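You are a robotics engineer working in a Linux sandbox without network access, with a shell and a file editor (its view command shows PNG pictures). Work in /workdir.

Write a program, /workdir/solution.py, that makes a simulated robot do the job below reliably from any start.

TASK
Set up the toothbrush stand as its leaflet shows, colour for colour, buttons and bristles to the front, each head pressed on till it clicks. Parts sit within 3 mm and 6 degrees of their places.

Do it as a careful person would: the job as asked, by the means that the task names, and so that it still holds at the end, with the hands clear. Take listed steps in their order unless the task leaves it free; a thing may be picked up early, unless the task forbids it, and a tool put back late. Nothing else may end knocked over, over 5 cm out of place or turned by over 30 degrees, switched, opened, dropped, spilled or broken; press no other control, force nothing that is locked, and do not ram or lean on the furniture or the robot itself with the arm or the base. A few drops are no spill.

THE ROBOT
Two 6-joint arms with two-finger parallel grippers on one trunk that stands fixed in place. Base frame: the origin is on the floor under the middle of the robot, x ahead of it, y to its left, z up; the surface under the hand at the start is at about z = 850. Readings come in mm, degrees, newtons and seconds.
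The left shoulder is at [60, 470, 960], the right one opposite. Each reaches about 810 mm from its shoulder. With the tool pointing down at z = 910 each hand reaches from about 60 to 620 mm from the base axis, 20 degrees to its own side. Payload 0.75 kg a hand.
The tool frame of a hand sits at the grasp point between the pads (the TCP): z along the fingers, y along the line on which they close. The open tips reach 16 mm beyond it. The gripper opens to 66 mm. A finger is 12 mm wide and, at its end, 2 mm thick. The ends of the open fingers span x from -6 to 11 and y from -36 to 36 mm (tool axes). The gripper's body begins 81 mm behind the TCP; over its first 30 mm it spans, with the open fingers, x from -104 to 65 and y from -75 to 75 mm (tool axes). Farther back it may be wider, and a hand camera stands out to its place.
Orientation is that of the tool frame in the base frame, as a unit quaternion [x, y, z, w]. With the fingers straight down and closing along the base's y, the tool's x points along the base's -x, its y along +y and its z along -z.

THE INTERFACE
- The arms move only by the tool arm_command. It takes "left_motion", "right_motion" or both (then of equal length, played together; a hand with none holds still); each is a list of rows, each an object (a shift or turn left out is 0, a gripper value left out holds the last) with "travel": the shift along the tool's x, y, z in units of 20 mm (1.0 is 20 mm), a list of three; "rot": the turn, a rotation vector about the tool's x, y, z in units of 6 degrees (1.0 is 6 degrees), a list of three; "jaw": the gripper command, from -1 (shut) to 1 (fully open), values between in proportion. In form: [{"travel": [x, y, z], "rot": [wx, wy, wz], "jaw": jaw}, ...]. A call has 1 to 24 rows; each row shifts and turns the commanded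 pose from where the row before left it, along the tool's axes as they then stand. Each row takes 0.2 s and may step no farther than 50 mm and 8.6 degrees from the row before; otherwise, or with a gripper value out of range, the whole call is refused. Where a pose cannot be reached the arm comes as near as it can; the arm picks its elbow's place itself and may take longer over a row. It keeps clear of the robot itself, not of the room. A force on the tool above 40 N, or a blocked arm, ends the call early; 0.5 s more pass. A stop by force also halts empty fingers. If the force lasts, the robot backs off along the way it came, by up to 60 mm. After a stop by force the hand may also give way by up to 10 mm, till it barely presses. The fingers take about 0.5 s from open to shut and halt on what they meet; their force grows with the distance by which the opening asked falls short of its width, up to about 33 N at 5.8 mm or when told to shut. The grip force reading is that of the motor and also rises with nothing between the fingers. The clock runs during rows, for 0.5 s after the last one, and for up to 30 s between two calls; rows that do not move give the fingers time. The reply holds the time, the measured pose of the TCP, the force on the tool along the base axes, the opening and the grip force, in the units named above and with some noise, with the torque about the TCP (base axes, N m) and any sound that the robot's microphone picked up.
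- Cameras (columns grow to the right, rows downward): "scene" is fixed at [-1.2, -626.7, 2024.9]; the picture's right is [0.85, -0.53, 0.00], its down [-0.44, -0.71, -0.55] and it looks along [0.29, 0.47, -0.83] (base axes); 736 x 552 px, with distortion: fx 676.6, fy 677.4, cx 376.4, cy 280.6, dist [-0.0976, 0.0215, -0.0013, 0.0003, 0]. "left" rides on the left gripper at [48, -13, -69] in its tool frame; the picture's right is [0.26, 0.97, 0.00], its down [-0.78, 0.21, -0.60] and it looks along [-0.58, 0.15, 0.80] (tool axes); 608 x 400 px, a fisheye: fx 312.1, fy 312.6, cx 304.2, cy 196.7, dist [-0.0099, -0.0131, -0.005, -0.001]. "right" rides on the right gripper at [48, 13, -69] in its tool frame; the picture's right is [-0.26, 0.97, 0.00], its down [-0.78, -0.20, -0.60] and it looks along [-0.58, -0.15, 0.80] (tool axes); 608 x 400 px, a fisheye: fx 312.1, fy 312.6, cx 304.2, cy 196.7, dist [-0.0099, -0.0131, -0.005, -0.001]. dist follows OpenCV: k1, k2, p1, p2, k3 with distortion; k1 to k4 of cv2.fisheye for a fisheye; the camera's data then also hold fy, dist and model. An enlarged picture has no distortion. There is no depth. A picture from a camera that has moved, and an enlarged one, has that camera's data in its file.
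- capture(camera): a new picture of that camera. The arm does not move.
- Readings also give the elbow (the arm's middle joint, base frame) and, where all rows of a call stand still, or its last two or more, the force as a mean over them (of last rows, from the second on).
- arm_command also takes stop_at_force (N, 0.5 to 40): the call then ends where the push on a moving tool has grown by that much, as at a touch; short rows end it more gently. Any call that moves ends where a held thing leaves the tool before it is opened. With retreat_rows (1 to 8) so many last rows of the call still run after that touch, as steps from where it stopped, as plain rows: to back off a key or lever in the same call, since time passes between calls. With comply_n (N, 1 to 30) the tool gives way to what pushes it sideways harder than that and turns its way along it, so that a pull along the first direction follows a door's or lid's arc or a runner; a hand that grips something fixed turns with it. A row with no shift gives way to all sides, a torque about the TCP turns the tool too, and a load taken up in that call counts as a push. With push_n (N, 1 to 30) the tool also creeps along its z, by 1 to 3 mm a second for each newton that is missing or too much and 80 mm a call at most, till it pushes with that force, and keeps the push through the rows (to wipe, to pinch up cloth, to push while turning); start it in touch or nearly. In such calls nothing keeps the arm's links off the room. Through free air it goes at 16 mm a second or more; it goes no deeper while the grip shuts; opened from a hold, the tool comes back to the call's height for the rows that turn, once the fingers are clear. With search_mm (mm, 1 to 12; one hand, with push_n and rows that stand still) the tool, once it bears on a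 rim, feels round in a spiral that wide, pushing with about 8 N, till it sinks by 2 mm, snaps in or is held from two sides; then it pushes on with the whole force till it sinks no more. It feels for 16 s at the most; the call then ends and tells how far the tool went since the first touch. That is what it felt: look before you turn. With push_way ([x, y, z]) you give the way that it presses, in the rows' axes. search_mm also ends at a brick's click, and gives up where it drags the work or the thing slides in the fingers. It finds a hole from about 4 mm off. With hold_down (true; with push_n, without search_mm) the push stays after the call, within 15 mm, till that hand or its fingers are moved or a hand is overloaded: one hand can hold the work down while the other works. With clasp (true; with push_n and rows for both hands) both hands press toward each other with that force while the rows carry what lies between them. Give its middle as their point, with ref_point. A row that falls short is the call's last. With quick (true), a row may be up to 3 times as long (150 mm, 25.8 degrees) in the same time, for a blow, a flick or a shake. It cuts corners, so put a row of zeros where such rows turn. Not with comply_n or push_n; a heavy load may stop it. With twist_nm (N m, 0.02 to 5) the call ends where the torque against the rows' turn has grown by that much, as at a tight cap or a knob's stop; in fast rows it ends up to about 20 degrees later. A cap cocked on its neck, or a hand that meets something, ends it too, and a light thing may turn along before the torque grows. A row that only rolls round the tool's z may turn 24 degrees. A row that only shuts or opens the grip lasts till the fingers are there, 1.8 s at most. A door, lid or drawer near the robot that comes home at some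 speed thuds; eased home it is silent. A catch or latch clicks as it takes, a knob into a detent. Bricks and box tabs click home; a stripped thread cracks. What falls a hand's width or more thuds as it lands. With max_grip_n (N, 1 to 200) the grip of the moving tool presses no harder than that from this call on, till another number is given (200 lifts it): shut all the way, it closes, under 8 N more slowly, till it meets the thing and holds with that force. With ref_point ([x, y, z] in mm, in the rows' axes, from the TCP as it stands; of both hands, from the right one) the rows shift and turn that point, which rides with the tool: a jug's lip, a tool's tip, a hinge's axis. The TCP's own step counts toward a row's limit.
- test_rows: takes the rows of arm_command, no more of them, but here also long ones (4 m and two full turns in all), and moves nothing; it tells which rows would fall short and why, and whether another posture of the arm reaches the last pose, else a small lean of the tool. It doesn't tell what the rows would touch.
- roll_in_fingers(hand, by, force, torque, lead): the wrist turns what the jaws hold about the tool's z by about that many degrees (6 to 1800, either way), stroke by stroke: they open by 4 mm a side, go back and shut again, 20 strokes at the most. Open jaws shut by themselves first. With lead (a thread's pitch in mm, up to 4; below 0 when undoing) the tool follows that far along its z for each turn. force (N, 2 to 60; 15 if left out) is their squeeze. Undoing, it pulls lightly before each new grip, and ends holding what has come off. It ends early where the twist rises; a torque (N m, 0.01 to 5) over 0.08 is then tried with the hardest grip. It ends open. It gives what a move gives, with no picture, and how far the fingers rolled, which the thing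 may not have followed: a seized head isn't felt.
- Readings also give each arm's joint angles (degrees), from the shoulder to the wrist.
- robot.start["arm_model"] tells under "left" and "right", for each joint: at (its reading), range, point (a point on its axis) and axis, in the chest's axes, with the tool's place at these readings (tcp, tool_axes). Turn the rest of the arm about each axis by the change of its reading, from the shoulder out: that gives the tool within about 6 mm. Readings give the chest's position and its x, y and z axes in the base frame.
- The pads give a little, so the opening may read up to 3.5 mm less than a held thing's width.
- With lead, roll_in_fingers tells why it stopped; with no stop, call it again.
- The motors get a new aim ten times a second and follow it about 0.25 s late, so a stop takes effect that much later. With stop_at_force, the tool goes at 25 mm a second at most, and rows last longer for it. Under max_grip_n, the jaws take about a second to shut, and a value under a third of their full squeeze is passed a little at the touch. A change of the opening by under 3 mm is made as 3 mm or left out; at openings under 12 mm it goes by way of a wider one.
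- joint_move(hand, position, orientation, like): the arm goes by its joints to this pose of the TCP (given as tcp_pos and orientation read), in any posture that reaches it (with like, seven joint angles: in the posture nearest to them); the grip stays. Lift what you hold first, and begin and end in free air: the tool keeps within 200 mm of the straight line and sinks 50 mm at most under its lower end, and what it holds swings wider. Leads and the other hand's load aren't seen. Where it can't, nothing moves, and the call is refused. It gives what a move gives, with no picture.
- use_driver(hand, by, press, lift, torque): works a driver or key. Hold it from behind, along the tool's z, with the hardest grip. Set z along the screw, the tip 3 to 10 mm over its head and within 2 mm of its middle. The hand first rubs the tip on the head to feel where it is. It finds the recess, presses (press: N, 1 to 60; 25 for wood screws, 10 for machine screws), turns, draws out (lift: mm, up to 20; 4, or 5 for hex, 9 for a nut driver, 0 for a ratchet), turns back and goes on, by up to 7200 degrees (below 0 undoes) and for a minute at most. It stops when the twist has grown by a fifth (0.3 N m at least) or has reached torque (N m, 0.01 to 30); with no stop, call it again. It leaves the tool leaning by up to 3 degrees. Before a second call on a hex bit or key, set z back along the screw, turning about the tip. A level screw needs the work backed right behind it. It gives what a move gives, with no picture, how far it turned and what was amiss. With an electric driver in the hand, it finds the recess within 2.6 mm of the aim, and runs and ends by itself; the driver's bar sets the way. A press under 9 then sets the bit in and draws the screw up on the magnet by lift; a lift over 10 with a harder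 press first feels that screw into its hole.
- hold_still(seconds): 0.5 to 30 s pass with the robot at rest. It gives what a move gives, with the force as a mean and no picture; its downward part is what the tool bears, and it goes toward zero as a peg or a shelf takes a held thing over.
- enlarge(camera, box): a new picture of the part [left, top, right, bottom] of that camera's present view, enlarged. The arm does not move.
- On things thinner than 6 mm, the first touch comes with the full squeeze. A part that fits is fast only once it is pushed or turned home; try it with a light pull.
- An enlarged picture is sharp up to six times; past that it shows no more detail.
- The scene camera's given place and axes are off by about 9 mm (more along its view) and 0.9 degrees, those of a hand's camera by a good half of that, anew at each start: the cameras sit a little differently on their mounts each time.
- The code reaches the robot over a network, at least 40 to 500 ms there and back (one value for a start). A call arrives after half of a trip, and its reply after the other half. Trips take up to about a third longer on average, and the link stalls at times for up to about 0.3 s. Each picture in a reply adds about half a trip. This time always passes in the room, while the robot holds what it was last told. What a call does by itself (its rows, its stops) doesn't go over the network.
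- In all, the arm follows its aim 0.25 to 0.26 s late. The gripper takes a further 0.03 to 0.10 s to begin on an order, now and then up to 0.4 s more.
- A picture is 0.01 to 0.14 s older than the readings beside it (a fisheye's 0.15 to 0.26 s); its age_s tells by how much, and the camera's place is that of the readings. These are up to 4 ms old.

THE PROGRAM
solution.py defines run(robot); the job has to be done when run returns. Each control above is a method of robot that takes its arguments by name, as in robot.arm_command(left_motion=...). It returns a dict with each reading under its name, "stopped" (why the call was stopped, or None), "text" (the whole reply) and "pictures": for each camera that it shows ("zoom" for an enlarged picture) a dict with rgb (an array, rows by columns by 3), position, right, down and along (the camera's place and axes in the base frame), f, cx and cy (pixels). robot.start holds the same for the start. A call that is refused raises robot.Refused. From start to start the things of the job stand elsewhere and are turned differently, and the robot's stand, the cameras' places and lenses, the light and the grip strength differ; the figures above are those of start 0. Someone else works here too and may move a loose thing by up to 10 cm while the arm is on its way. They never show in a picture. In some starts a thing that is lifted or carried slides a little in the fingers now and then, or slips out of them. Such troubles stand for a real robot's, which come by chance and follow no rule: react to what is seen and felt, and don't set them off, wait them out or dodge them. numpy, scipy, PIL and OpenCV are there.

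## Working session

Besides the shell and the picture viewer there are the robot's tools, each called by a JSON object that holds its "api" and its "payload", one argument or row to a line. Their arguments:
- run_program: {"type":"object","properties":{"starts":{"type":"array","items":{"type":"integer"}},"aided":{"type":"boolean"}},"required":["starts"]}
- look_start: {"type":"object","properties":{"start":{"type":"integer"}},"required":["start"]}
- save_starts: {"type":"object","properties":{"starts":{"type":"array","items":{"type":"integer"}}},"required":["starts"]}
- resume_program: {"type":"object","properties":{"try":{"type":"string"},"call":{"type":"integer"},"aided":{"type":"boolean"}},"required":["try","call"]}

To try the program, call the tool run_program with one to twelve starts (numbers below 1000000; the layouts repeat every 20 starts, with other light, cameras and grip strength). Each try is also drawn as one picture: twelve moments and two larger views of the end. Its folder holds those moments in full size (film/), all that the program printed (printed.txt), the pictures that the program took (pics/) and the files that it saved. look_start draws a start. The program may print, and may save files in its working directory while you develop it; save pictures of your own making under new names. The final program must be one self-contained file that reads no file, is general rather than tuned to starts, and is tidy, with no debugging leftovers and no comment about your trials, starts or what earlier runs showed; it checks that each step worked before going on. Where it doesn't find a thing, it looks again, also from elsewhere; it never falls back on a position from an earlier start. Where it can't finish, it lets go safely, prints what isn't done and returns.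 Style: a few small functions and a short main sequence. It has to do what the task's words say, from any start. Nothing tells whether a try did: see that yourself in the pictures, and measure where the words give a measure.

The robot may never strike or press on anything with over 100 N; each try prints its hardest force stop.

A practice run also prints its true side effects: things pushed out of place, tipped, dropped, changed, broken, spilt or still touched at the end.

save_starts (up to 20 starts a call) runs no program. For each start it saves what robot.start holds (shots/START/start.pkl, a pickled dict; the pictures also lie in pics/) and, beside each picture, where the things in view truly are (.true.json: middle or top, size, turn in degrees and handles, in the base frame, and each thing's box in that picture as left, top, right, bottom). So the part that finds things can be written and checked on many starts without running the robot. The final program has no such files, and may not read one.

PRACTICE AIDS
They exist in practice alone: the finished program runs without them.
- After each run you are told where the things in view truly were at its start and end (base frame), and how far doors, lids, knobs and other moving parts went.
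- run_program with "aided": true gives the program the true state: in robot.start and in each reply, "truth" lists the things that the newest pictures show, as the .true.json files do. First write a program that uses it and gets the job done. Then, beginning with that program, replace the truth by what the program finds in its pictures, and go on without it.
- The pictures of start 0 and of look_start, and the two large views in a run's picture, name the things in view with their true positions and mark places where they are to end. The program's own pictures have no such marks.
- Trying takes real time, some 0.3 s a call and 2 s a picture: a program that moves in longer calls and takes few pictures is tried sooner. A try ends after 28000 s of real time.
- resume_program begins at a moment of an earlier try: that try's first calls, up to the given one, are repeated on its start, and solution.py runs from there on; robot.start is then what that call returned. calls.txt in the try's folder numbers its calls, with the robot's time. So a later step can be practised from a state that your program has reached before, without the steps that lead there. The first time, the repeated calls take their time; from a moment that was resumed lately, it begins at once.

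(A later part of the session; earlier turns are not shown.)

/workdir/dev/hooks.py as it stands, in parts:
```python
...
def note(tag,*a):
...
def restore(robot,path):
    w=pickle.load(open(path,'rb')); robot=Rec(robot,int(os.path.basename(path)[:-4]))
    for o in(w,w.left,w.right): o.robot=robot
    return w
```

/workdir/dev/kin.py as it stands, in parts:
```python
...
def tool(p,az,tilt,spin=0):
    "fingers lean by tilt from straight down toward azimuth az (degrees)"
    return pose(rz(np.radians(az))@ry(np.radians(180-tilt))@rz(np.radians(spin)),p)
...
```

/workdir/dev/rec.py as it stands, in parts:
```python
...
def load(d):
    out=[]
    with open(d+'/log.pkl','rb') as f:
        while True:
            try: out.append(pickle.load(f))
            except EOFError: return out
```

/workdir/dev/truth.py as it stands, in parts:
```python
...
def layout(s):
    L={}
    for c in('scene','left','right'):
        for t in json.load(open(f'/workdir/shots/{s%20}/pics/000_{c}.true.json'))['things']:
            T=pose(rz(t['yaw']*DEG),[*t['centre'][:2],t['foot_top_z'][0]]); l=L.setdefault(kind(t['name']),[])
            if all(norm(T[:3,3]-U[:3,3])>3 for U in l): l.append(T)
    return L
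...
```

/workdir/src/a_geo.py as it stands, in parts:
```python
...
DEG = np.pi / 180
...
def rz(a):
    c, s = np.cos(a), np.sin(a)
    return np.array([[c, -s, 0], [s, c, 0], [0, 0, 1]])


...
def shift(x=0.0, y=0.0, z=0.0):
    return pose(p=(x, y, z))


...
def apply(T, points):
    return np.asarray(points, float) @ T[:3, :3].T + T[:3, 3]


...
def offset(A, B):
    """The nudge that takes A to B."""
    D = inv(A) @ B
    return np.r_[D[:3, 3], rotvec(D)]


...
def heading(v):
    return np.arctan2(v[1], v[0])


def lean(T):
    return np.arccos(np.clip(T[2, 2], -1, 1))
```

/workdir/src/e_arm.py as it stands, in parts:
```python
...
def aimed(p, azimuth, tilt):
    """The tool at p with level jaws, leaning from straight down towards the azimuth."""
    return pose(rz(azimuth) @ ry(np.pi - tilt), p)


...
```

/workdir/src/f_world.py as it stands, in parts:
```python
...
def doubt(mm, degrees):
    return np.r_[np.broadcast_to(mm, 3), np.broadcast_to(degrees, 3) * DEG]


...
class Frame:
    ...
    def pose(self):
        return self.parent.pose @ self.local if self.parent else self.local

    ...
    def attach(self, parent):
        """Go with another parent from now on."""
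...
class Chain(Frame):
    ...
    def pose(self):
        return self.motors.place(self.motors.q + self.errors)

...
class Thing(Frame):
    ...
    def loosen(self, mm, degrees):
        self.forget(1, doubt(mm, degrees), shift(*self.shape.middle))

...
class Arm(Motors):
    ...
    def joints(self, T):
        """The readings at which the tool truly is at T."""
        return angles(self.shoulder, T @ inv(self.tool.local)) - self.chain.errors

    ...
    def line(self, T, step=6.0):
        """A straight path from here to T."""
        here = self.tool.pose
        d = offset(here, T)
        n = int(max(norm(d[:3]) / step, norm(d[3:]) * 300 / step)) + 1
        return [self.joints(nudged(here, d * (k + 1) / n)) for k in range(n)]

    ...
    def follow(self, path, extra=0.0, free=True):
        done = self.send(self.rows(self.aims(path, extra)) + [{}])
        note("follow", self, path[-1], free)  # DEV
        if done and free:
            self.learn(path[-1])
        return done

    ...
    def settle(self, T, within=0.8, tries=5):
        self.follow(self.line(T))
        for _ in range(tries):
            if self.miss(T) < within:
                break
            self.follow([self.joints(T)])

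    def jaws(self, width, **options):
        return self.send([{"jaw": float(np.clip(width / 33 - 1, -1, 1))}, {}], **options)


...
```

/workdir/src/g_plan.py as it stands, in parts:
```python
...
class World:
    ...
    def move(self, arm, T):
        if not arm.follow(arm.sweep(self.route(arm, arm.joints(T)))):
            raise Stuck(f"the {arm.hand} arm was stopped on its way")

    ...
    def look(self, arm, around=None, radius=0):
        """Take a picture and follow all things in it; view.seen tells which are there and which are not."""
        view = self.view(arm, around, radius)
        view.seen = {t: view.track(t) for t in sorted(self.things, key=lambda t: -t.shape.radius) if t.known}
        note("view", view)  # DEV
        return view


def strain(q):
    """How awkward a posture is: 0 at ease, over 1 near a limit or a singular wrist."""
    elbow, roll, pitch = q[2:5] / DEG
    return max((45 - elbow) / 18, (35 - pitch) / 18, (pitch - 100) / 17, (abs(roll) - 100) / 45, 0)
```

```bash
cd /workdir; cat src/g_plan.py src/h_survey.py src/i_base.py dev/hooks.py
```

```text
from f_world import *  # DEV

# ---------------------------------------------------------------- keeping clear

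def balls(low, high, radius):
    """Balls (x, y, z, r) that fill a box."""
    ticks = [np.linspace(a + radius - 2, b - radius + 2, int((b - a - 2 * radius + 4) / radius / 1.4) + 2) for a, b in zip(low, high)]
    return np.array([(*p, radius) for p in itertools.product(*ticks)])


def finger_balls(side):
    ends = np.vstack([finger(side, False), finger(side, True)[4:]]).reshape(-1, 4, 3)
    corners = np.vstack([np.linspace(a, b, int((a[0, 2] - b[0, 2]) / 5) + 1, endpoint=False) for a, b in zip(ends, ends[1:])])
    points = np.concatenate([corners, (corners + corners[:, [1, 3, 0, 2]]) / 2], 1).reshape(-1, 3)
    return np.c_[points, np.zeros(len(points))]


FINGERS = finger_balls(1), finger_balls(-1)
GRIPPER = np.vstack([balls((-38, -76, -100), (20, 76, -71), 12), balls((10, -25, -108), (34, 25, -86), 10),
                     balls((30, -22, -92), (65, 22, -69), 9), balls((-104, -22, -140), (-40, 22, -90), 14),
                     balls((-38, -40, -135), (20, 40, -100), 16), balls((-32, -32, -225), (32, 32, -135), 24)])
RIM = TABLE + 12  # all but the fingers stays above the rims of the trays
SIGHT = np.array([-np.sin(15 * DEG), 0, np.cos(15 * DEG)])  # the way past the fingers from a hand's camera


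class Stuck(Exception):
    """Something can't be done."""


class World:
    """The arms, the things around them, and ways between them."""

    def __init__(self, robot):
        names = ["base"] + [name for name in KINDS if name not in ("base", "head", "cover")] + ["head", "cover"] * 3
        self.robot, self.belief, self.fixtures = robot, Belief(len(names) + 7), []
        self.left, self.right = Arm(robot, "left", self.belief), Arm(robot, "right", self.belief)
        self.things = [Thing(self.belief, name, KINDS[name]) for name in names]
        self.base, self.probe = self.things[0], Frame(self.belief)

    def named(self, word):
        return [thing for thing in self.things if word in thing.name]

    def obstacles(self, skip=()):
        return self.fixtures + [(t.shape, t.pose) for t in self.things if t.known and t not in skip]

    def room(self, arm, path, width, obstacles, load=None, floor=TABLE + 5):
        """The clearance, up to 25 mm, of the arm and its load (points in the tool's axes) at each step of a path."""
        hand = np.vstack([f + (0, side * width / 2, 0, 0) for f, side in zip(FINGERS, (1, -1))] + [GRIPPER])
        if load is not None:
            hand = np.vstack([hand, np.c_[load, np.zeros(len(load))]])
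        points = []
        for q in path:
            T, joints, _ = linkage(arm.shoulder, q + arm.chain.errors)
            points.append(np.vstack([apply(T @ arm.tool.local, hand[:, :3]), np.linspace(joints[3], joints[2], 7)]))
        points, radii = np.array(points), np.r_[hand[:, 3], 45, 50, np.full(5, 38)]
        gaps = np.minimum(points[..., 2] - np.where(radii > 0, RIM + radii, floor), 25)
        for shape, T in obstacles:
            local = apply(inv(T), points)
            near = (np.abs(local - shape.middle) - (shape.high - shape.middle)).max(2) - radii < 25
            if near.any():
                gaps[near] = np.minimum(gaps[near], shape.distance(local[near]) - radii[np.nonzero(near)[1]])
        return gaps.min(1)

    def route(self, arm, goal):
        """Corners of a clear way to the joint angles goal: straight if that will do, else back and over."""
        load = apply(arm.held.local, arm.held.shape.paint[0]) if arm.held else None
        obstacles = self.obstacles([arm.held])
        first, last = self.room(arm, [arm.q, goal], arm.width, obstacles, load, TABLE)
        best = -np.inf, None
        for back, rise in sorted(itertools.product((0, 50, 110), (0, 40, 90, 150, 220, 290)), key=sum):
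            ends = [arm.truly(q) for q in (arm.q, goal)]
            top = min(T[2, 3] for T in ends) + rise
            vias = [arm.reach(shift(*-back * T[:2, 2], max(top - T[2, 3], 0)) @ T) for T in ends]
            corners = [arm.q] + [q for q in vias if q is not None] + [goal]
            path = np.vstack([np.linspace(a, b, int(np.abs(a - b).max() / (2 * DEG)) + 2) for a, b in zip(corners, corners[1:])])
            run = np.cumsum(np.r_[0, norm(np.diff([arm.place(q)[:3, 3] for q in path], axis=0))])
            needed = np.minimum(20, np.minimum(first + 0.15 * run, last + 0.15 * (run[-1] - run)))
            spare = (self.room(arm, path, arm.width, obstacles, load, TABLE) - needed).min()
            best = max(best, (spare, corners), key=lambda b: b[0])
            if spare > -2:
                break
        if best[0] < -12:
            raise Stuck(f"the {arm.hand} arm has no clear way")
        return [b for a, b in zip(best[1], best[1][1:]) if np.abs(a - b).max() > 0.2 * DEG or b is goal]

    def move(self, arm, T):
        if not arm.follow(arm.sweep(self.route(arm, arm.joints(T)))):
            raise Stuck(f"the {arm.hand} arm was stopped on its way")

    def park(self, arm):
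        self.move(arm, aimed((260, 490 * arm.side, 1190), 0, 10 * DEG))

    def viewpoints(self, arm, point, distance, azimuth, tilt, skip=()):
        """Clear poses from which the camera sees a point, the nearest to a wanted direction first."""
        obstacles = self.obstacles([arm.held])
        turns = itertools.product(np.arange(-90, 91, 15), np.arange(-60, 61, 10), (1, 1.25, 1.5))
        for a, t, far in sorted(turns, key=lambda c: np.hypot(c[0] / 2, c[1]) + 60 * c[2]):
            T = aimed((0, 0, 0), azimuth + a * DEG, tilt + t * DEG)
            T[:3, 3] = point - apply(T, arm.mount[:3, 3] + far * distance * SIGHT)
            q, eye = arm.reach(T), apply(T, arm.mount[:3, 3])
            if q is None or strain(q) > 1 or self.room(arm, [q], arm.width, obstacles)[0] < 20:
                continue
            if not any(shape.hides(apply(inv(S), [point]), apply(inv(S), eye), 3)[0] for shape, S in self.obstacles(skip)):
                yield T

    def view(self, arm, around=None, radius=0):
        """A picture from a hand's camera: all that it sees, or enlarged around a point."""
        if around is None:
            return View(arm, self.things, self.robot.capture(camera=arm.hand)["pictures"][arm.hand])
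        at, lens = apply(inv(arm.camera.pose), around), arm.lens
        half = np.clip(lens.focal[0] * radius / norm(at), 45, 190)
        middle = lens.project(at).clip(half, lens.size - 1 - half)
        box = np.r_[middle - half, middle + half].round().astype(int).tolist()
        return View(arm, self.things, self.robot.enlarge(camera=arm.hand, box=box)["pictures"]["zoom"])

    def look(self, arm, around=None, radius=0):
        """Take a picture and follow all things in it; view.seen tells which are there and which are not."""
        view = self.view(arm, around, radius)
        view.seen = {t: view.track(t) for t in sorted(self.things, key=lambda t: -t.shape.radius) if t.known}
        note("view", view)  # DEV
        return view


def strain(q):
    """How awkward a posture is: 0 at ease, over 1 near a limit or a singular wrist."""
    elbow, roll, pitch = q[2:5] / DEG
    return max((45 - elbow) / 18, (35 - pitch) / 18, (pitch - 100) / 17, (abs(roll) - 100) / 45, 0)
from g_plan import *  # DEV

# ---------------------------------------------------------------- finding things

def sees(world, arm, point, distance, azimuth, tilt, skip=()):
    """Move to a viewpoint and look; None if there is no such place."""
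    for T in itertools.islice(world.viewpoints(arm, point, distance, azimuth, tilt, skip), 1):
        world.move(arm, T)
        return world.look(arm)


def find_fingers(world, view):
    """Tie a camera to the fingers that it shows."""
    jaws = world.probe
    jaws.reset(view.arm.tool, np.eye(4), doubt(0.25, 0.2))
    jaws.shape = view.jaws
    fit, J = view.fit(jaws, [])
    note("track", view, jaws, fit)  # DEV
    if fit.quality > 0.5:
        world.belief.absorb(fit, J)


def calibrate(world, arm):
    """Find the base and view it from several sides, which tells how the arm truly stands."""
    base, side = world.base, arm.side
    for x, y, azimuth in ((420, 0, -35), (440, -70, -35), (400, 70, -20), (480, 0, -60), (370, -60, -10)):
        view = sees(world, arm, np.array([x, y * side, TABLE]), 370, azimuth * side * DEG, 10 * DEG, world.things)
        found = view.seen.get(base) or view.find(base)
        note("view", view)  # DEV
        if found:
            break
    else:
        raise Stuck("the base isn't to be seen")
    for distance, azimuth, tilt in ((300, -65, 0), (290, -35, 35), (300, 5, 15)):
        view = sees(world, arm, base.middle, distance, azimuth * side * DEG, tilt * DEG, [base])
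    find_fingers(world, view)


def own_parts(world, arm):
    return [t for t in world.things[1:] if (t.name == "bar" or " " in t.name) == (arm is world.left)]


def survey(world, arm):
    """Find the parts on an arm's side of the table."""
    x, y = world.base.middle[0], arm.side
    for dx, dy, azimuth, tilt in ((0, 250, -10, 10), (0, 360, 10, 10), (-60, 120, -20, 0), (70, 280, -50, 0), (70, 300, 40, 0),
                                  (-40, 460, 0, 0), (-80, 280, 20, 0), (100, 420, 0, 10)):
        missing = [t for t in own_parts(world, arm) if not t.known]
        if not missing:
            return
        view = sees(world, arm, np.array([x + dx, y * dy, TABLE]), 380, azimuth * y * DEG, tilt * DEG, world.things)
        for thing in missing:
            view.find(thing)
        note("view", view)  # DEV


def furnish(world):
    """Note what is fixed around the parts: the collars that hold the handles and the leaflet behind the base."""
    handles = [t.pose[:3, 3] for t in world.named("handle")]
    world.fixtures += [(COLLAR, shift(x, y, TABLE)) for x, y, _ in handles]
    left, right = min(y for _, y, _ in handles) - 52, max(t.pose[1, 3] for t in world.named("head")) + 25
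    x = np.median([x for x, _, _ in handles])
    world.site = np.array([x - 30, (left + right) / 2, TABLE])
    world.fixtures.append((LEAFLET, shift(max(x + 140, apply(world.base.pose, BASE.points)[:, 0].max()), world.site[1], TABLE)))
from h_survey import *  # DEV

# ---------------------------------------------------------------- facing the base towards the robot

FACING = -85 * DEG
POCKETS = (CUP_AT, 24), (FLOSS_AT, 11)  # where a fingertip goes, and how far it has to lead to draw the base along


def hook_path(world, arm, tips):
    """The best path of shut fingertips through the given points, with the hand at one lean all the way."""
    obstacles, best = world.obstacles([world.base, *[t for t in world.things if t.placed]]), (0, None)
    for turn, tilt in itertools.product((0, -15, 15, -30, 30), (28, 36, 44)):
        azimuth = heading(world.site - arm.shoulder) + turn * DEG
        path = [arm.reach(aimed(p, azimuth, tilt * DEG) @ shift(-2, 0, -16)) for p in tips]
        if all(q is not None for q in path):
            room = world.room(arm, path[::3], 0, obstacles).min()
            worth = min(room, 15) + 20 - 10 * max(map(strain, path)) - 0.2 * tilt - 0.05 * abs(turn)
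            best = max(best, (worth * (room > 2), path), key=lambda b: b[0])
    if best[1] is None:
        raise Stuck("the base's pockets are out of reach")
    return best[1]


def together(world, paths):
    """Both arms follow paths of equal length."""
    arms = world.left, world.right
    rows = [arm.rows(arm.aims(path)) for arm, path in zip(arms, paths)]
    rows = [r + [{}] * (max(map(len, rows)) + 1 - len(r)) for r in rows]
    for first in range(0, len(rows[0]), 24):
        reply = world.robot.arm_command(left_motion=rows[0][first:first + 24], right_motion=rows[1][first:first + 24])
        for arm in arms:
            arm.update(reply)
            note("follow", arm, paths[arms.index(arm)][min(first + 23, len(paths[0]) - 1)], False)  # DEV
        if reply["stopped"]:
            for arm in arms:
                arm.aim = arm.q - arm.sag(arm.q)
            break


def swing_base(world, turn):
    """With a fingertip of each hand in a pocket, slide the base to its site and turn it there."""
    base, arms = world.base, (world.left, world.right)
    start, yaw = base.pose[:3, 3], heading(base.pose[:, 0])
    poses = [pose(rz(yaw), p) for p in np.linspace(start, world.site, int(norm(world.site - start) / 7) + 2)]
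    poses += [pose(rz(yaw + a), world.site) for a in np.linspace(0, turn, int(abs(turn) / (5 * DEG)) + 2)[1:]]
    paths = []
    for arm, (at, lead) in zip(arms, POCKETS[::1 if np.sin(yaw + turn / 2) < 0 else -1]):
        tips = np.array([apply(T, (*at, DECK + 3.5)) for T in poses])
        way = np.gradient(tips, axis=0)
        led = tips + lead * way / (norm(way)[:, None] + 2)
        tips = np.vstack([np.linspace(tips[0] + 35 * UP, tips[0], 5), np.linspace(tips[0], led[0], 4)[1:], led[1:],
                          np.linspace(led[-1], tips[-1], 4)[1:], np.linspace(tips[-1], tips[-1] + 60 * UP, 5)[1:]])
        paths.append(hook_path(world, arm, tips))
    for arm, path in zip(arms, paths):
        arm.jaws(0)
        world.move(arm, arm.truly(path[0]))
        arm.settle(arm.truly(path[1]), 1.2)
    together(world, [path[2:5] for path in paths])
    together(world, [path[5:] for path in paths])
    base.reset(None, poses[-1], doubt((10, 10, 0.3), (0.1, 0.1, 8)))
    for arm in arms:
        world.park(arm)
        arm.jaws(66)


def see_base(world, arm):
    for azimuth in (-40, -10, -70):
        view = sees(world, arm, world.base.middle, 330, azimuth * arm.side * DEG, 15 * DEG, world.things)
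        if view and (view.seen[world.base] or view.find(world.base)):
            return
    raise Stuck("the base isn't to be seen")


def face_base(world):
    """Turn the base to face the robot, so that both hands get at all its places."""
    for _ in range(5):
        base = world.base.pose
        turn = wrap(FACING - heading(base[:, 0]))
        note("base", base[:3, 3], world.site, turn / DEG)  # DEV
        if abs(turn) < 12 * DEG and norm(base[:3, 3] - world.site) < 22:
            return
        swing_base(world, turn if abs(turn) < 95 * DEG else turn - np.sign(turn) * 85 * DEG)
        see_base(world, world.left)
"""dev hooks: note() calls in the sources end up here"""
import builtins,os,pickle,time,sys
sys.path[:0]=['/workdir/src']
import numpy as np, cv2
cv2.setNumThreads(1)
from d_see import *
np.set_printoptions(precision=1,suppress=True,linewidth=220)
LOG=[]; S=dict(live=False,n=0,calls=0,fits=[],truth=None)
def say(*a):
    if S['live']:
        with open('log.txt','a') as f: print(f"[{S['calls']}]",*a,file=f)
def overlay(view):
    im=np.ascontiguousarray(view.picture.rgb[...,::-1])
    for t in view.things:
        if not t.known or norm(t.middle-view.pose[:3,3])>520: continue
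        o=Outline(t.shape,inv(view.pose)@t.pose,view.picture,view.screens(t),300)
        if len(o.points)==0: continue
        m,tr,_=o.misses(1.5)
        for u,mm,tt in list(zip(o.pixels,m,tr))[::2]:
            cv2.circle(im,tuple(np.round(u*16).astype(int)),9,(0,255,0) if abs(mm)<1.3 and tt>.3 else (255,0,255),-1,cv2.LINE_AA,4)
    return im
def short(n): return ''.join(w[:4] if i==0 else w[0].upper() for i,w in enumerate(n.split()))
def note(tag,*a):
    if not S['live']: LOG.append((tag,*a)); return
    if tag in('track','find'):
        v,t,f=a
        if f.length: S['fits'].append(f"{'?' if tag=='find' else ''}{short(getattr(t,'name','jaws'))} {f.edges:.2f}/{f.colour:.2f}/s{f.share:.1f}/z{f.surprise:.0f}".replace('0.','.'))
    elif tag=='view':
        S['n']+=1; v=a[0]; os.makedirs('ov',exist_ok=True); cv2.imwrite(f"ov/{S['n']:03d}.jpg",overlay(v),[1,88])
        say(f"view {S['n']} {v.arm.hand[0]}",' '.join(S['fits'])); S['fits']=[]
    elif tag=='follow':
        arm,q,free=a; d=arm.place(arm.q)[:3,3]-arm.place(q)[:3,3]
        say('  go',arm.place(q)[:3,3].round(),'miss',d,'dq',np.array2string((arm.q-q)/DEG,precision=2),'F',arm.force.round(),'w',arm.width,'' if free else 'contact')
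    elif tag=='mark':
        w=a[0]; r=w.robot; objs=[w,w.left,w.right]
        for o in objs: o.robot=None
        for arm in objs[1:]: arm.lens.cache={}; arm.lens.tones=arm.lens.smooth=arm.lens.rgb=None
        os.makedirs('st',exist_ok=True); pickle.dump(w,open(f"st/{S['calls']}.pkl",'wb'))
        for o in objs: o.robot=r
        say('MARK',*a[1:],'cpu %.0f'%time.process_time())
    else: say(tag,*a)
builtins.note=note
class Rec:
    "wraps robot: counts and logs calls"
    def __init__(s,robot,calls=0):
        s._r=robot; s.start=robot.start; s.Refused=robot.Refused; s.f=open('log.pkl','wb'); S.update(live=True,calls=calls)
    def __getattr__(s,name):
        def call(**kw):
            r=getattr(s._r,name)(**kw); S['calls']+=1
            if r.get('truth'): S['truth']=r['truth']
            d={k:v for k,v in r.items() if k not in('pictures','scene','left','right','zoom')}
            pickle.dump((name,kw,d),s.f); s.f.flush()
            extra=[l for l in r['text'].splitlines() if any(w in l.lower() for w in('sound','click','thud','heard'))]
            if r['stopped'] or extra: say('!!',name,r['stopped'],*extra)
            return r
        return call
def restore(robot,path):
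    w=pickle.load(open(path,'rb')); robot=Rec(robot,int(os.path.basename(path)[:-4]))
    for o in(w,w.left,w.right): o.robot=robot
    return w
```

View /workdir/start0/pics/000_scene.png

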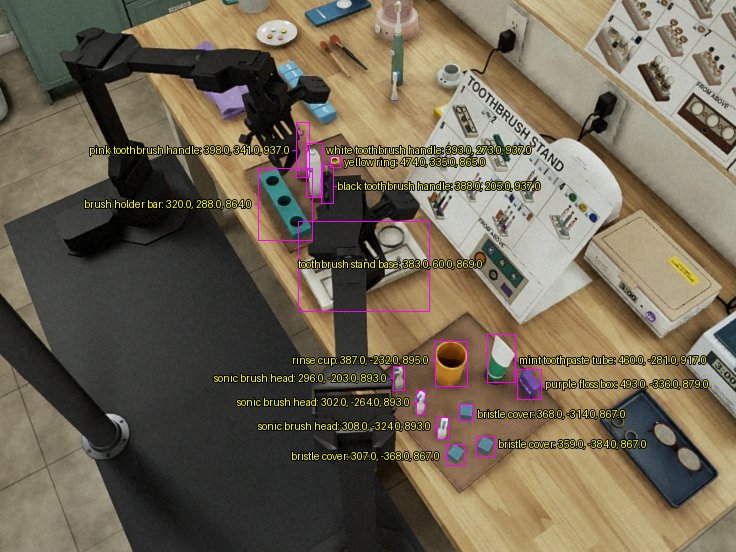

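```bash
cd /workdir; cat mont.py dev/truth.py dev/data.py dev/plot.py; ls runs; ls runs/017_start4 runs/017_start4/*/ | head -80; tail -40 runs/017_start4/log.txt | cut -c1-200
```

```text
import sys, cv2, numpy as np
def mont(ims, cols, size=None, labels=None):
    ims=[cv2.imread(i) if isinstance(i,str) else i for i in ims]
    if size: ims=[cv2.resize(i,(size,int(i.shape[0]*size/i.shape[1])),interpolation=cv2.INTER_AREA) for i in ims]
    h=max(i.shape[0] for i in ims); w=max(i.shape[1] for i in ims)
    rows=(len(ims)+cols-1)//cols
    M=np.zeros((rows*h,cols*w,3),np.uint8)
    for k,i in enumerate(ims):
        if i.ndim==2: i=cv2.cvtColor(i,cv2.COLOR_GRAY2BGR)
        y,x=(k//cols)*h,(k%cols)*w
        M[y:y+i.shape[0],x:x+i.shape[1]]=i
        if labels: cv2.putText(M,str(labels[k]),(x+4,y+16),0,0.5,(0,255,255),1)
    return M
if __name__=='__main__':
    out,cols,size=sys.argv[1],int(sys.argv[2]),int(sys.argv[3])
    fs=sys.argv[4:]
    cv2.imwrite(out,mont(fs,cols,size or None,[f.split('/')[-1][:-4] for f in fs]))
import json,glob,sys; sys.path[:0]=['/workdir/src']
from a_geo import *
KEY={'base':'base','bar':'bar','white':'white','black':'black','pink':'pink','blue':'blue','green':'green','yellow':'yellow','cover':'cover','sonic':'head','cup':'cup','tube':'tube','floss':'floss'}
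def kind(n): return [v for k,v in KEY.items() if k in n.split()][0]
def layout(s):
    L={}
    for c in('scene','left','right'):
        for t in json.load(open(f'/workdir/shots/{s%20}/pics/000_{c}.true.json'))['things']:
            T=pose(rz(t['yaw']*DEG),[*t['centre'][:2],t['foot_top_z'][0]]); l=L.setdefault(kind(t['name']),[])
            if all(norm(T[:3,3]-U[:3,3])>3 for U in l): l.append(T)
    return L
if __name__=='__main__':
    for s in range(20):
        L=layout(s); print(s,[(k,len(L.get(k,[]))) for k in KEY.values() if len(L.get(k,[]))!=(3 if k in('cover','head') else 1)])
"survey data with calibrated cameras"
import sys,pickle,glob,json; sys.path[:0]=['/workdir/dev','/workdir/src']
from shapefit import *; from c_parts import *; from truth import layout; from mont import mont
SHAPES=dict(base=BASE,bar=BAR,head=HEAD,cover=COVER,cup=CUP,tube=TUBE,floss=FLOSS,**{k:handle_shape(k) for k in('white','black','pink')},**{k:Shape(sleeve(k,6.75,11,0,8.8)) for k in('blue','green','yellow')})
def survey(s): return pickle.load(open(glob.glob(f'/workdir/runs/01[34]_start{s}/D.pkl')[0],'rb'))
def things(s):
    L=layout(s); out=[]
    if s==0: L['blue']=[pose(p=(464,200,861))]
    if s==8: L['yellow']=[pose(p=(516,366,861))]
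    for k,l in L.items():
        for T in l: out.append((k,T@shift(y=dict(head=1.7,white=.4,black=.4,pink=.4).get(k,0))))
    hs=sorted([T for k,T in out if k=='head'],key=lambda T:-T[1,3])
    if len(hs)==2: out.append(('head',pose(hs[1][:3,:3]@rz(25*DEG),2*hs[1][:3,3]-hs[0][:3,3])))
    return out
def loadpic(f):
    d=json.load(open(f[:-4]+'.json')); d['rgb']=cv2.imread(f)[...,::-1].copy(); return Picture(d)
MOUNT=dict(left=pose(rot([-.544,-.4184,1.265]),[47.9,-12.8,-69.5]),right=pose(rot([-.4484,-.5828,1.759]),[47.8,12.5,-68.8]))
import numpy as np, cv2
COL=[(200,0,0),(0,150,0),(0,0,220),(180,0,180),(0,160,200),(150,150,0),(90,90,90),(0,90,255)]
def plot(series,title='',w=480,h=300,line=True,xl=None,yl=None):
    im=np.full((h,w,3),255,np.uint8)
    X=np.concatenate([np.asarray(s[0],float) for s in series]); Y=np.concatenate([np.asarray(s[1],float) for s in series])
    x0,x1=xl or (X.min(),X.max()+1e-9); y0,y1=yl or (Y.min(),Y.max()+1e-9)
    f=lambda x,y:(int(45+(x-x0)/(x1-x0)*(w-55)),int(h-20-(y-y0)/(y1-y0)*(h-40)))
    for t in np.linspace(0,1,5):
        x=x0+t*(x1-x0); y=y0+t*(y1-y0)
        cv2.line(im,f(x,y0),f(x,y1),(225,225,225)); cv2.line(im,f(x0,y),f(x1,y),(225,225,225))
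        cv2.putText(im,'%.3g'%x,(f(x,y0)[0]-15,h-5),0,.35,(0,0,0)); cv2.putText(im,'%.3g'%y,(2,f(x0,y)[1]+3),0,.35,(0,0,0))
    for k,s in enumerate(series):
        P=[f(x,y) for x,y in zip(s[0],s[1])]
        for i,p in enumerate(P):
            cv2.circle(im,p,2,COL[k%8],-1)
            if line and i: cv2.line(im,P[i-1],p,COL[k%8],1)
    cv2.putText(im,title,(50,13),0,.45,(0,0,0)); return im
002_start1
003_start0
004_start1
004_start10
004_start11
004_start1234
004_start14
004_start15
004_start2
004_start20
004_start3
004_start41
004_start5
004_start7
005_start11
005_start15
006_start15
007_start10
008_start10
008_start31
009_start10
009_start19
009_start4
010_start4
011_start4
012_start4
013_start0
013_start1
013_start2
013_start3
013_start4
013_start5
013_start6
013_start7
013_start8
013_start9
014_start10
014_start11
014_start12
014_start13
014_start14
014_start15
014_start16
014_start17
014_start18
014_start19
015_start15
016_start12
016_start13
017_start13
017_start4
runs/017_start4:
calls.txt
film
film.png
log.pkl
log.txt
ov
pics
printed.txt
solution.py
st

runs/017_start4/film/:
00_0s.png
01_20s.png
02_46s.png
03_66s.png
04_87s.png
05_108s.png
06_139s.png
07_165s.png
08_200s.png
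09_236s.png
10_303s.png
11_357s.png

runs/017_start4/ov/:
001.jpg
002.jpg
003.jpg
004.jpg
005.jpg
006.jpg
007.jpg
008.jpg
009.jpg
010.jpg
011.jpg
012.jpg
013.jpg
014.jpg
015.jpg
016.jpg
017.jpg
018.jpg
019.jpg
020.jpg
021.jpg
022.jpg
023.jpg
024.jpg
025.jpg
026.jpg
027.jpg
028.jpg
029.jpg

runs/017_start4/pics/:
000_left.json
000_left.png
000_right.json
000_right.png
000_scene.json
000_scene.png
004_right.json
004_right.png
007_right.json
007_right.png
010_right.json
010_right.png
013_right.json
013_right.png
015_right.json
015_right.png
018_right.json
018_right.png
021_right.json
021_right.png
026_left.json
026_left.png
[89]   go [472.  19. 950.] miss [ 2.1 -0.4 -2. ] dq [ 0.15  0.54 -0.57 -0.09  0.13 -0.06] F [ 2. -1. -2.] w 0.0 contact
[89]   go [324. -21. 948.] miss [ 0.8 -0.7 -0.1] dq [-0.08  0.09 -0.18 -0.09  0.34 -0.07] F [-1.  1. -4.] w 0.0 contact
[91]   go [ 260.  489. 1189.] miss [-1.   0.8  4.8] dq [-0.29 -0.15 -0.86  0.58  0.33 -0.43] F [-0.  0. -1.] w 0.0 
[94]   go [ 254. -487. 1190.] miss [-0.2 -0.8  1.3] dq [ 0.07  0.   -0.28 -0.33  0.12 -0.04] F [-1. -1. -1.] w 0.0 
[96]   go [ 336.   46. 1100.] miss [-0.7  2.5  2.8] dq [ 0.18 -0.7   0.56 -0.24 -0.11 -0.24] F [-3.  6. -4.] w 66.1 
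[97] view 27 l base .78/.91/s.9/z2 blacH .66/.50/s1.0/z2 cup .75/.78/s.4/z1 cove .95/.79/s1.0/z0 blueR .55/.09/s1.0/z1
[97] base [412.6 -44.6 850.1] [405.8 -27.  850. ] 97.66007722659472
[99]   go [486. -17. 925.] miss [ 0.4 -0.5  4.5] dq [ 0.06 -0.09 -0.62 -0.23  0.53  0.02] F [-4.  5. -0.] w 0.0 
[100]   go [486. -17. 916.] miss [ 0.7 -0.8  0.7] dq [ 0.05  0.05 -0.12 -0.22 -0.2   0.07] F [ 0. -0.  2.] w 0.0 
[101]   go [486. -17. 916.] miss [ 0.2  0.2 -0.2] dq [ 0.02  0.13 -0.26  0.02  0.28  0.03] F [ 2. -2. -0.] w 0.0 
[104]   go [337. -22. 924.] miss [-0.4 -1.8  0.6] dq [-0.16 -0.28  0.26  0.37  0.16 -0.11] F [-2. -2. -1.] w 0.0 
[105]   go [337. -22. 915.] miss [ 0.5 -1.   0.5] dq [-0.04 -0.18  0.21 -0.25 -0.14  0.06] F [0. 1. 2.] w 0.0 
[106]   go [337. -22. 915.] miss [-0.3 -0.9 -0.4] dq [-0.06 -0.12  0.25  0.14 -0.13 -0.31] F [-2. -4. -1.] w 0.0 
[107]   go [486. -17. 890.] miss [-0.2  0.2  1.8] dq [-0.04 -0.42  0.54  0.14 -0.45 -0.25] F [2. 0. 2.] w 0.0 contact
[107]   go [337. -22. 888.] miss [0.6 1.1 4.2] dq [-0.01 -0.36 -0.15  0.06  0.   -0.  ] F [1. 0. 6.] w 0.0 contact
[108]   go [471.  18. 950.] miss [ 1.4  2.3 -5. ] dq [ 0.31  0.09  0.76 -0.29 -0.69  0.38] F [-0.  1. -3.] w 0.0 contact
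[108]   go [324. -21. 948.] miss [-0.5  0.7 -0.6] dq [ 0.11  0.17 -0.19 -0.07  0.18  0.06] F [-0.  0. -2.] w 0.0 contact
[110]   go [ 260.  489. 1189.] miss [ 0.1 -0.2  3.7] dq [-0.06 -0.04 -0.69  0.01  0.14  0.03] F [-0. -0.  1.] w 0.0 
[113]   go [ 254. -487. 1190.] miss [-0.6 -0.1  1.9] dq [ 0.31  0.04 -0.43 -0.35  0.35  0.06] F [-1.  1. -2.] w 0.0 
[115]   go [ 336.   46. 1100.] miss [-1.3  2.2  0.7] dq [ 0.1  -0.56  0.71 -0.24 -0.1  -0.27] F [-3.  5. -4.] w 65.8 
[116] view 28 l base .81/.93/s.9/z2 blacH .82/.49/s1.0/z1 cup .87/.83/s.3/z1 cove .93/.78/s1.0/z0 blueR .84/.16/s1.0/z1
[116] base [408.7 -41.3 850. ] [405.8 -27.  850. ] 95.07119709613058
[118]   go [481.  -9. 926.] miss [ 0.1  1.8 -1.1] dq [ 0.15 -0.03  0.16 -0.13  0.24  0.19] F [-4.  5. -0.] w 0.0 
[119]   go [481.  -9. 917.] miss [1.2 0.4 0.7] dq [ 0.1  -0.08  0.08 -0.01 -0.23  0.06] F [1. 0. 3.] w 0.0 
[120]   go [481.  -9. 917.] miss [ 0.1  0.5 -1.4] dq [ 0.04  0.35 -0.54  0.03  0.69 -0.01] F [-6.  8. -1.] w 0.0 
[121]   go [481.  -9. 917.] miss [ 0.3 -0.1 -2.9] dq [ 0.    0.27  0.02  0.03 -0.18 -0.05] F [ 7. -5. -0.] w 0.0 
[122]   go [481.  -9. 917.] miss [ 0.5 -0.7 -2. ] dq [ 0.05  0.18  0.1  -0.25 -0.44  0.38] F [ 4. -5. -1.] w 0.0 
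[123]   go [481.  -9. 917.] miss [ 1.1  0.3 -1.4] dq [ 0.07  0.11  0.08  0.09 -0.29 -0.  ] F [ 5. -5. -0.] w 0.0 
[124]   go [481.  -9. 917.] miss [-0.4  0.7 -0.9] dq [-0.01  0.11 -0.15  0.12  0.43 -0.18] F [-1.  1. -3.] w 0.0 
[127]   go [331. -22. 923.] miss [ 0.4 -0.8 -0.3] dq [-0.13 -0.05  0.13  0.23 -0.07  0.21] F [1. 1. 0.] w 0.0 
[128]   go [331. -22. 915.] miss [ 0.4 -0.1  0.2] dq [-0.01 -0.01 -0.03 -0.11  0.02  0.02] F [0. 0. 2.] w 0.0 
[129]   go [481.  -9. 891.] miss [-1.6 -0.7  2.7] dq [-0.05 -0.52  0.57 -0.45 -0.41  0.45] F [-0. -1.  1.] w 0.0 contact
[129]   go [332. -22. 888.] miss [-0.2  3.   4.5] dq [ 0.03 -0.31 -0.22  0.65 -0.3  -0.26] F [-0. -0.  5.] w 0.0 contact
[130]   go [472.  19. 951.] miss [ 1.3  1.3 -3.4] dq [ 0.2   0.2   0.27 -0.12 -0.32  0.34] F [ 0. -1. -2.] w 0.0 contact
[130]   go [324. -21. 948.] miss [-0.5  0.4 -1.4] dq [ 0.07  0.14  0.04 -0.01 -0.09  0.27] F [ 0. -0. -3.] w 0.0 contact
[132]   go [ 260.  489. 1189.] miss [-0.8 -0.2  3.8] dq [-0.47 -0.29 -0.54  0.47  0.07 -0.41] F [ 1. -0.  0.] w 0.0 
[135]   go [ 254. -487. 1190.] miss [ 0.  -0.2  1.3] dq [ 0.31  0.23 -0.45 -0.38  0.38  0.15] F [-1.  1. -2.] w 0.0 
[137]   go [ 336.   46. 1100.] miss [-1.4  0.5 -0.4] dq [-0.13 -0.49  0.89  0.06 -0.56 -0.16] F [ 1. -2.  1.] w 66.1 
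[138] view 29 l base .80/.93/s.9/z2 blacH .69/.49/s1.0/z1 cup .85/.86/s.4/z1 cove .93/.78/s1.0/z0 blueR .52/.15/s1.0/z1
[138] MARK faced cpu 12
```

```bash
cd /workdir; grep -E "contact|base \[|!!" runs/017_start4/log.txt | cut -c1-170 | head -24; echo; grep -E "contact|base \[|!!" runs/017_start13/log.txt | cut -c1-170 | head -24; python -c "
import json
for s in (4,):
    d=json.load(open(f'/workdir/shots/{s}/pics/000_scene.true.json'))
    for t in d['things']:
        if 'base' in t['name'] or 'cup' in t['name']: print(t)
"
```

```text
[32] base [447.3  -1.  849.9] [405.8 -27.  850. ] 164.14653934147586
[45]   go [442.  81. 890.] miss [ 0.7 -0.6  4.8] dq [-0.03 -0.46 -0.04  0.21 -0.02 -0.06] F [1. 1. 4.] w 0.0 contact
[45]   go [497. -73. 889.] miss [ 0.2 -0.2  0.8] dq [-0.04  0.04 -0.29 -0.01  0.45 -0.13] F [ 0. -0.  2.] w 0.0 contact
[46]   go [322.   3. 890.] miss [42.5 29.2  9.4] dq [ 4.94 -1.01  0.07  1.65  1.37  0.23] F [ 2. 21. 14.] w 0.0 contact
[46]   go [477.   3. 889.] miss [ 19.4 -23.6  -0.3] dq [-2.61 -0.38  0.48 -0.67  0.78  0.05] F [ -9. -17.   7.] w 0.0 contact
[47]   go [319.  -9. 950.] miss [-3.5 -2.3 -2. ] dq [-0.36  0.37 -0.34 -0.35  0.27  0.07] F [-1.  0. -4.] w 0.0 contact
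[47]   go [473.   5. 949.] miss [ 0.6 -1.4 -3.8] dq [-0.09  0.05  0.59 -0.12 -0.44  0.2 ] F [ 1.  0. -2.] w 0.0 contact
[55] base [416.9 -29.4 849.9] [405.8 -27.  850. ] 109.39765818771126
[64]   go [345.  22. 890.] miss [-1.6 -1.   0.2] dq [-0.12 -0.08  0.1  -0.34 -0.19 -0.05] F [-0.  0.  4.] w 0.0 contact
[64]   go [495. -31. 889.] miss [-0.7  0.3  1.7] dq [-0.01  0.02 -0.45  0.25  0.76 -0.28] F [0. 0. 2.] w 0.0 contact
[65]   go [320.  -7. 950.] miss [ 0.6  0.5 -3.6] dq [ 0.08  0.33  0.09  0.04 -0.1  -0.17] F [-1.  0. -3.] w 0.0 contact
[65]   go [473.   5. 949.] miss [-2.5  1.8 -2.3] dq [ 0.27  0.29 -0.19  0.01  0.26  0.18] F [ 0.  0. -2.] w 0.0 contact
[73] base [417.2 -40.6 850. ] [405.8 -27.  850. ] 104.14610967434842
[88]   go [493. -21. 890.] miss [ 0.  -1.1  4.3] dq [ 0.05 -0.25 -0.23 -0.47  0.12  0.62] F [-1. -0.  1.] w 0.0 contact
[88]   go [346. -10. 888.] miss [-0.3  2.   5.8] dq [ 0.04 -0.61  0.11  0.37 -0.47 -0.4 ] F [ 1. -0.  6.] w 0.0 contact
[89]   go [472.  19. 950.] miss [ 2.1 -0.4 -2. ] dq [ 0.15  0.54 -0.57 -0.09  0.13 -0.06] F [ 2. -1. -2.] w 0.0 contact
[89]   go [324. -21. 948.] miss [ 0.8 -0.7 -0.1] dq [-0.08  0.09 -0.18 -0.09  0.34 -0.07] F [-1.  1. -4.] w 0.0 contact
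[97] base [412.6 -44.6 850.1] [405.8 -27.  850. ] 97.66007722659472
[107]   go [486. -17. 890.] miss [-0.2  0.2  1.8] dq [-0.04 -0.42  0.54  0.14 -0.45 -0.25] F [2. 0. 2.] w 0.0 contact
[107]   go [337. -22. 888.] miss [0.6 1.1 4.2] dq [-0.01 -0.36 -0.15  0.06  0.   -0.  ] F [1. 0. 6.] w 0.0 contact
[108]   go [471.  18. 950.] miss [ 1.4  2.3 -5. ] dq [ 0.31  0.09  0.76 -0.29 -0.69  0.38] F [-0.  1. -3.] w 0.0 contact
[108]   go [324. -21. 948.] miss [-0.5  0.7 -0.6] dq [ 0.11  0.17 -0.19 -0.07  0.18  0.06] F [-0.  0. -2.] w 0.0 contact
[116] base [408.7 -41.3 850. ] [405.8 -27.  850. ] 95.07119709613058
[129]   go [481.  -9. 891.] miss [-1.6 -0.7  2.7] dq [-0.05 -0.52  0.57 -0.45 -0.41  0.45] F [-0. -1.  1.] w 0.0 contact

[28] base [427.2 -40.9 849.9] [404.7 -27.4 850. ] -57.98417420353664
[38]   go [343. -27. 892.] miss [-1.7  0.5  0.4] dq [-0.11 -0.24  0.31 -0.08 -0.04 -0.23] F [-1.  0.  3.] w 0.0 contact
[38]   go [476. -96. 895.] miss [0.9 0.9 4.1] dq [ 0.08 -0.29 -0.16 -0.37  0.01  0.48] F [1. 1. 4.] w 0.0 contact
[39]   go [367.  52. 921.] miss [-3.3 -0.6 -1.1] dq [-0.27 -0.08  0.27 -0.33 -0.01  0.77] F [-1.  1. -4.] w 0.0 contact
[39]   go [375. -99. 924.] miss [-0.1  0.1 -0.7] dq [ 0.02  0.11 -0.06  0.04  0.07 -0.44] F [ 0.  1. -2.] w 0.0 contact
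[40]   go [367.  53. 951.] miss [-3.  -1.  -0.7] dq [-0.24 -0.09  0.23 -0.34 -0.09  0.31] F [-1.  1. -2.] w 0.0 contact
[40]   go [376. -99. 955.] miss [-0.1 -0.1 -0.3] dq [ 0.05  0.11 -0.16 -0.05  0.31 -0.15] F [ 1.  0. -3.] w 0.0 contact
[47] base [402.4 -54.5 850. ] [404.7 -27.4 850. ] -42.223972951210165
[56]   go [324. -19. 891.] miss [ 0.1 -0.1  0.6] dq [-0.03  0.03 -0.2   0.07  0.31  0.14] F [-0. -0.  4.] w 0.0 contact
[56]   go [ 432. -122.  895.] miss [0.4 1.3 5. ] dq [ 0.1  -0.54  0.04 -0.31 -0.25  0.33] F [1. 1. 6.] w 0.0 contact
[57]   go [367.  53. 951.] miss [-0.7 -0.8 -1.5] dq [-0.06  0.28 -0.23 -0.23  0.23  0.15] F [-0. -1. -2.] w 0.0 contact
[57]   go [375. -99. 955.] miss [ 0.6 -0.3 -2.9] dq [-0.2   0.42 -0.2   0.53  0.16 -0.57] F [ 1. -1. -4.] w 0.0 contact
[64] base [410.7 -40.  850. ] [404.7 -27.4 850. ] -30.753015169016543
[72]   go [339.  10. 891.] miss [-0.6  0.3 -0.6] dq [-0.07  0.05 -0.    0.05  0.18 -0.03] F [ 1. -1.  1.] w 0.0 contact
[72]   go [ 425. -113.  895.] miss [-1.2 -1.1  1.1] dq [ 0.08 -0.37  0.39 -0.29  0.01  0.24] F [0. 0. 2.] w 0.0 contact
[73]   go [367.  52. 951.] miss [ 1.2 -0.4 -4.3] dq [ 0.08  0.55 -0.01  0.14 -0.35 -0.09] F [ 1. -0. -3.] w 0.0 contact
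[73]   go [375. -99. 955.] miss [-1.4  0.6 -0.9] dq [ 0.15  0.2  -0.27  0.3   0.54 -0.43] F [-0.  1. -4.] w 0.0 contact
[80] base [469.9 -22.5 850. ] [404.7 -27.4 850. ] -33.85295860736882
[92]   go [396.  24. 891.] miss [-0.5 -0.3  0. ] dq [-0.11  0.06 -0.16  0.12  0.31 -0.08] F [-0. -1.  3.] w 0.0 contact
[92]   go [489. -94. 896.] miss [0.3 0.6 4.6] dq [ 0.04 -0.48  0.08 -0.16 -0.14  0.17] F [2. 1. 3.] w 0.0 contact
[93]   go [367.  52. 906.] miss [-1.3  0.6 -1.9] dq [-0.16  0.06  0.25  0.35 -0.01 -0.42] F [ 0.  0. -3.] w 0.0 contact
[93]   go [375. -99. 910.] miss [-0.1  1.3  0.4] dq [ 0.13  0.18 -0.42  0.11  0.42  0.07] F [-0.  0. -3.] w 0.0 contact
[94]   go [367.  52. 951.] miss [-1.3  1.  -1.6] dq [-0.06 -0.01  0.23 -0.03  0.14  0.09] F [-0. -0. -3.] w 0.0 contact
[94]   go [375. -99. 955.] miss [-0.9  1.6  0.4] dq [ 0.12  0.18 -0.43  0.45  0.4  -0.32] F [ 1.  1. -3.] w 0.0 contact
{'name': 'toothbrush stand base', 'centre': [444.0, -1.0, 869.0], 'size': [240.0, 120.0, 38.0], 'yaw': 111.0, 'tilt': 0, 'foot_top_z': [850.0, 888.0], 'box': [293, 250, 429, 348]}
{'name': 'rinse cup', 'centre': [453.0, -223.0, 895.0], 'size': [56.0, 56.0, 80.0], 'yaw': -54.0, 'tilt': 0, 'foot_top_z': [855.0, 935.0], 'box': [409, 334, 446, 392]}
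```

View /workdir/runs/017_start4/ov/027.jpg

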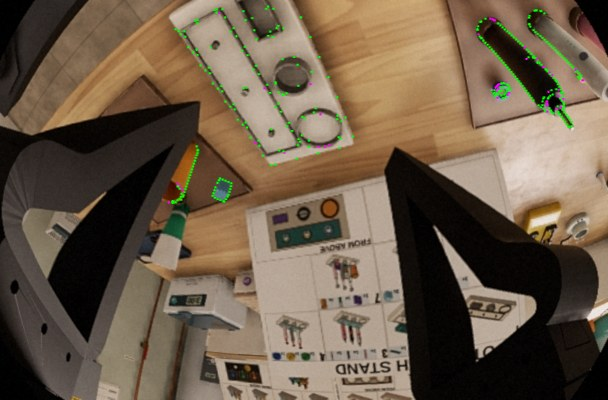

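```bash
cd /workdir; cat > tmp/y1.py <<'E'
import sys; sys.path[:0]=['/workdir/dev']
from truth import *
for s in range(20):
    L=layout(s); f=lambda k:' '.join('%d,%d,%d'%(T[0,3],T[1,3],round(heading(T[:,0])/DEG)) for T in L.get(k,[]))
    print(s,'base',f('base'),'| bar',f('bar'),'| tube',f('tube'),'| floss',f('floss'),'| cover',f('cover'))
E
python tmp/y1.py
cat > solution.py <<'E'
import os; os.environ['OMP_NUM_THREADS']=os.environ['OPENBLAS_NUM_THREADS']='1'
import sys; sys.path[:0]=['/workdir/dev','/workdir/src']
import hooks
from i_base import *
def run(robot):
    w=hooks.restore(robot,'/workdir/runs/017_start4/st/32.pkl'); arm=w.left; base=w.base
    def hand(az,tilt,z=0):
        T=aimed(apply(base.pose,(*TUBE_AT,DECK+2)),az,tilt)
        low=apply(T,[(7.2-2.3,0,8)])[0]-T[:3,3]
        return shift(0,0,-low[2]+z)@T@shift(-2.3,0,-8.5)
    az0=heading(base.middle-arm.shoulder)-35*DEG; tilt=30*DEG
    T=hand(az0,tilt); note('strain',strain(arm.joints(T)),arm.joints(T)/DEG)
    w.move(arm,T@shift(0,0,-60)); w.look(arm)
    arm.jaws(54); arm.settle(hand(az0,tilt,22)); w.look(arm)
    arm.settle(hand(az0,tilt)); w.look(arm)
    arm.jaws(0); note('width',arm.width,arm.heard)
    base.attach(arm.tool); base.loosen(1,(0.1,0.1,1)); w.look(arm); note('rel',offset(np.eye(4),base.local))
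    note('mark',w,'gripped')
    S=arm.tool.pose; c=apply(base.pose,(*TUBE_AT,0)); L0=base.local
    for dz in (4,8,12,18):
        arm.follow(arm.line(shift(0,0,dz)@S),free=False)
        r=w.robot.hold_still(seconds=0.5); note('force',r['left_force'],r['left_wrist_torque'])
    base.loosen(3,4); w.look(arm); note('base',base.pose[:3,3],lean(base.pose)/DEG,offset(L0,base.local)/doubt(1,1))
    path=[arm.joints(shift(*c)@pose(rz(a*DEG))@shift(*-c)@shift(0,0,10)@S) for a in range(0,71,3)]
    arm.follow(path,free=False)
    base.loosen(5,(3,3,12)); w.look(arm); note('base',base.pose[:3,3],lean(base.pose)/DEG,offset(L0,base.local)/doubt(1,1))
    arm.follow(arm.line(shift(0,0,-10)@arm.tool.pose),free=False)
    arm.jaws(54); base.attach(None); base.loosen(4,4)
    arm.follow(arm.line(shift(0,0,50)@arm.tool.pose)); w.look(arm)
E
```

```text
0 base 383,60,175 | bar 320,288,-94 | tube 460,-281,-84 | floss 493,-336,89 | cover 368,-314,140 307,-368,18 359,-384,116
1 base 393,-8,17 | bar 316,264,-92 | tube 407,-395,133 | floss 299,-427,-175 | cover 359,-325,-98 338,-386,114 467,-428,16
2 base 453,38,-6 | bar 411,382,-85 | tube 506,-205,-158 | floss 520,-263,-102 | cover 580,-297,93 464,-152,105 451,-313,-64
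3 base 438,-42,163 | bar 360,235,-92 | tube 522,-365,-90 | floss 446,-461,-76 | cover 438,-272,-90 411,-341,35 353,-452,140
4 base 444,-1,111 | bar 360,281,-89 | tube 568,-333,-144 | floss 496,-360,26 | cover 397,-409,-27 545,-213,-149 457,-405,-172
5 base 387,44,59 | bar 317,349,-96 | tube 473,-289,-99 | floss 448,-397,-13 | cover 406,-183,-99 429,-290,-40 362,-355,-59
6 base 446,58,-180 | bar 369,292,-88 | tube 510,-302,-85 | floss 483,-363,-49 | cover 537,-354,-105 412,-226,27 439,-397,-17
7 base 496,-10,-143 | bar 416,268,-94 | tube 566,-314,-95 | floss 472,-197,-164 | cover 471,-374,-75 408,-376,51 498,-281,-41
8 base 456,-4,15 | bar 367,306,-89 | tube 519,-254,-86 | floss 539,-315,4 | cover 431,-213,-69 409,-257,-177 458,-307,120
9 base 451,47,171 | bar 357,309,-88 | tube 522,-265,-90 | floss 376,-359,172 | cover 538,-353,-95 425,-368,-154 482,-284,2
10 base 523,18,92 | bar 381,32,72 | tube 472,-332,-14 | floss 417,-331,167 | cover 462,-247,179 408,-292,164 354,-413,71
11 base 466,63,-93 | bar 320,119,101 | tube 332,-330,-174 | floss 454,-219,75 | cover 406,-300,135 522,-308,139 501,-190,-116
12 base 390,86,10 | bar 314,315,92 | tube 506,-254,130 | floss 436,-343,106 | cover 409,-179,21 356,-152,-97 345,-373,28
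13 base 429,-38,-27 | bar 364,283,-92 | tube 527,-388,-38 | floss 422,-340,-21 | cover 477,-228,-97 476,-291,134 458,-395,-98
14 base 437,-2,12 | bar 361,347,-91 | tube 439,-369,71 | floss 510,-330,-50 | cover 440,-159,19 422,-222,84 528,-239,-3
15 base 422,-93,-59 | bar 316,196,-93 | tube 397,-510,140 | floss 488,-515,87 | cover 403,-308,41 357,-341,150 407,-376,85
16 base 384,-4,16 | bar 318,328,-82 | tube 494,-229,-104 | floss 407,-339,91 | cover 403,-204,-131 309,-359,61 472,-157,-153
17 base 425,-14,109 | bar 361,277,-93 | tube 455,-397,-17 | floss 528,-388,61 | cover 444,-212,-92 409,-336,45 606,-327,178
18 base 377,19,162 | bar 321,285,-89 | tube 457,-317,-82 | floss 384,-318,-146 | cover 361,-237,-82 287,-421,98 370,-384,-48
19 base 443,54,81 | bar 361,336,-89 | tube 438,-362,-7 | floss 546,-352,25 | cover 406,-243,88 495,-359,81 378,-339,10
```

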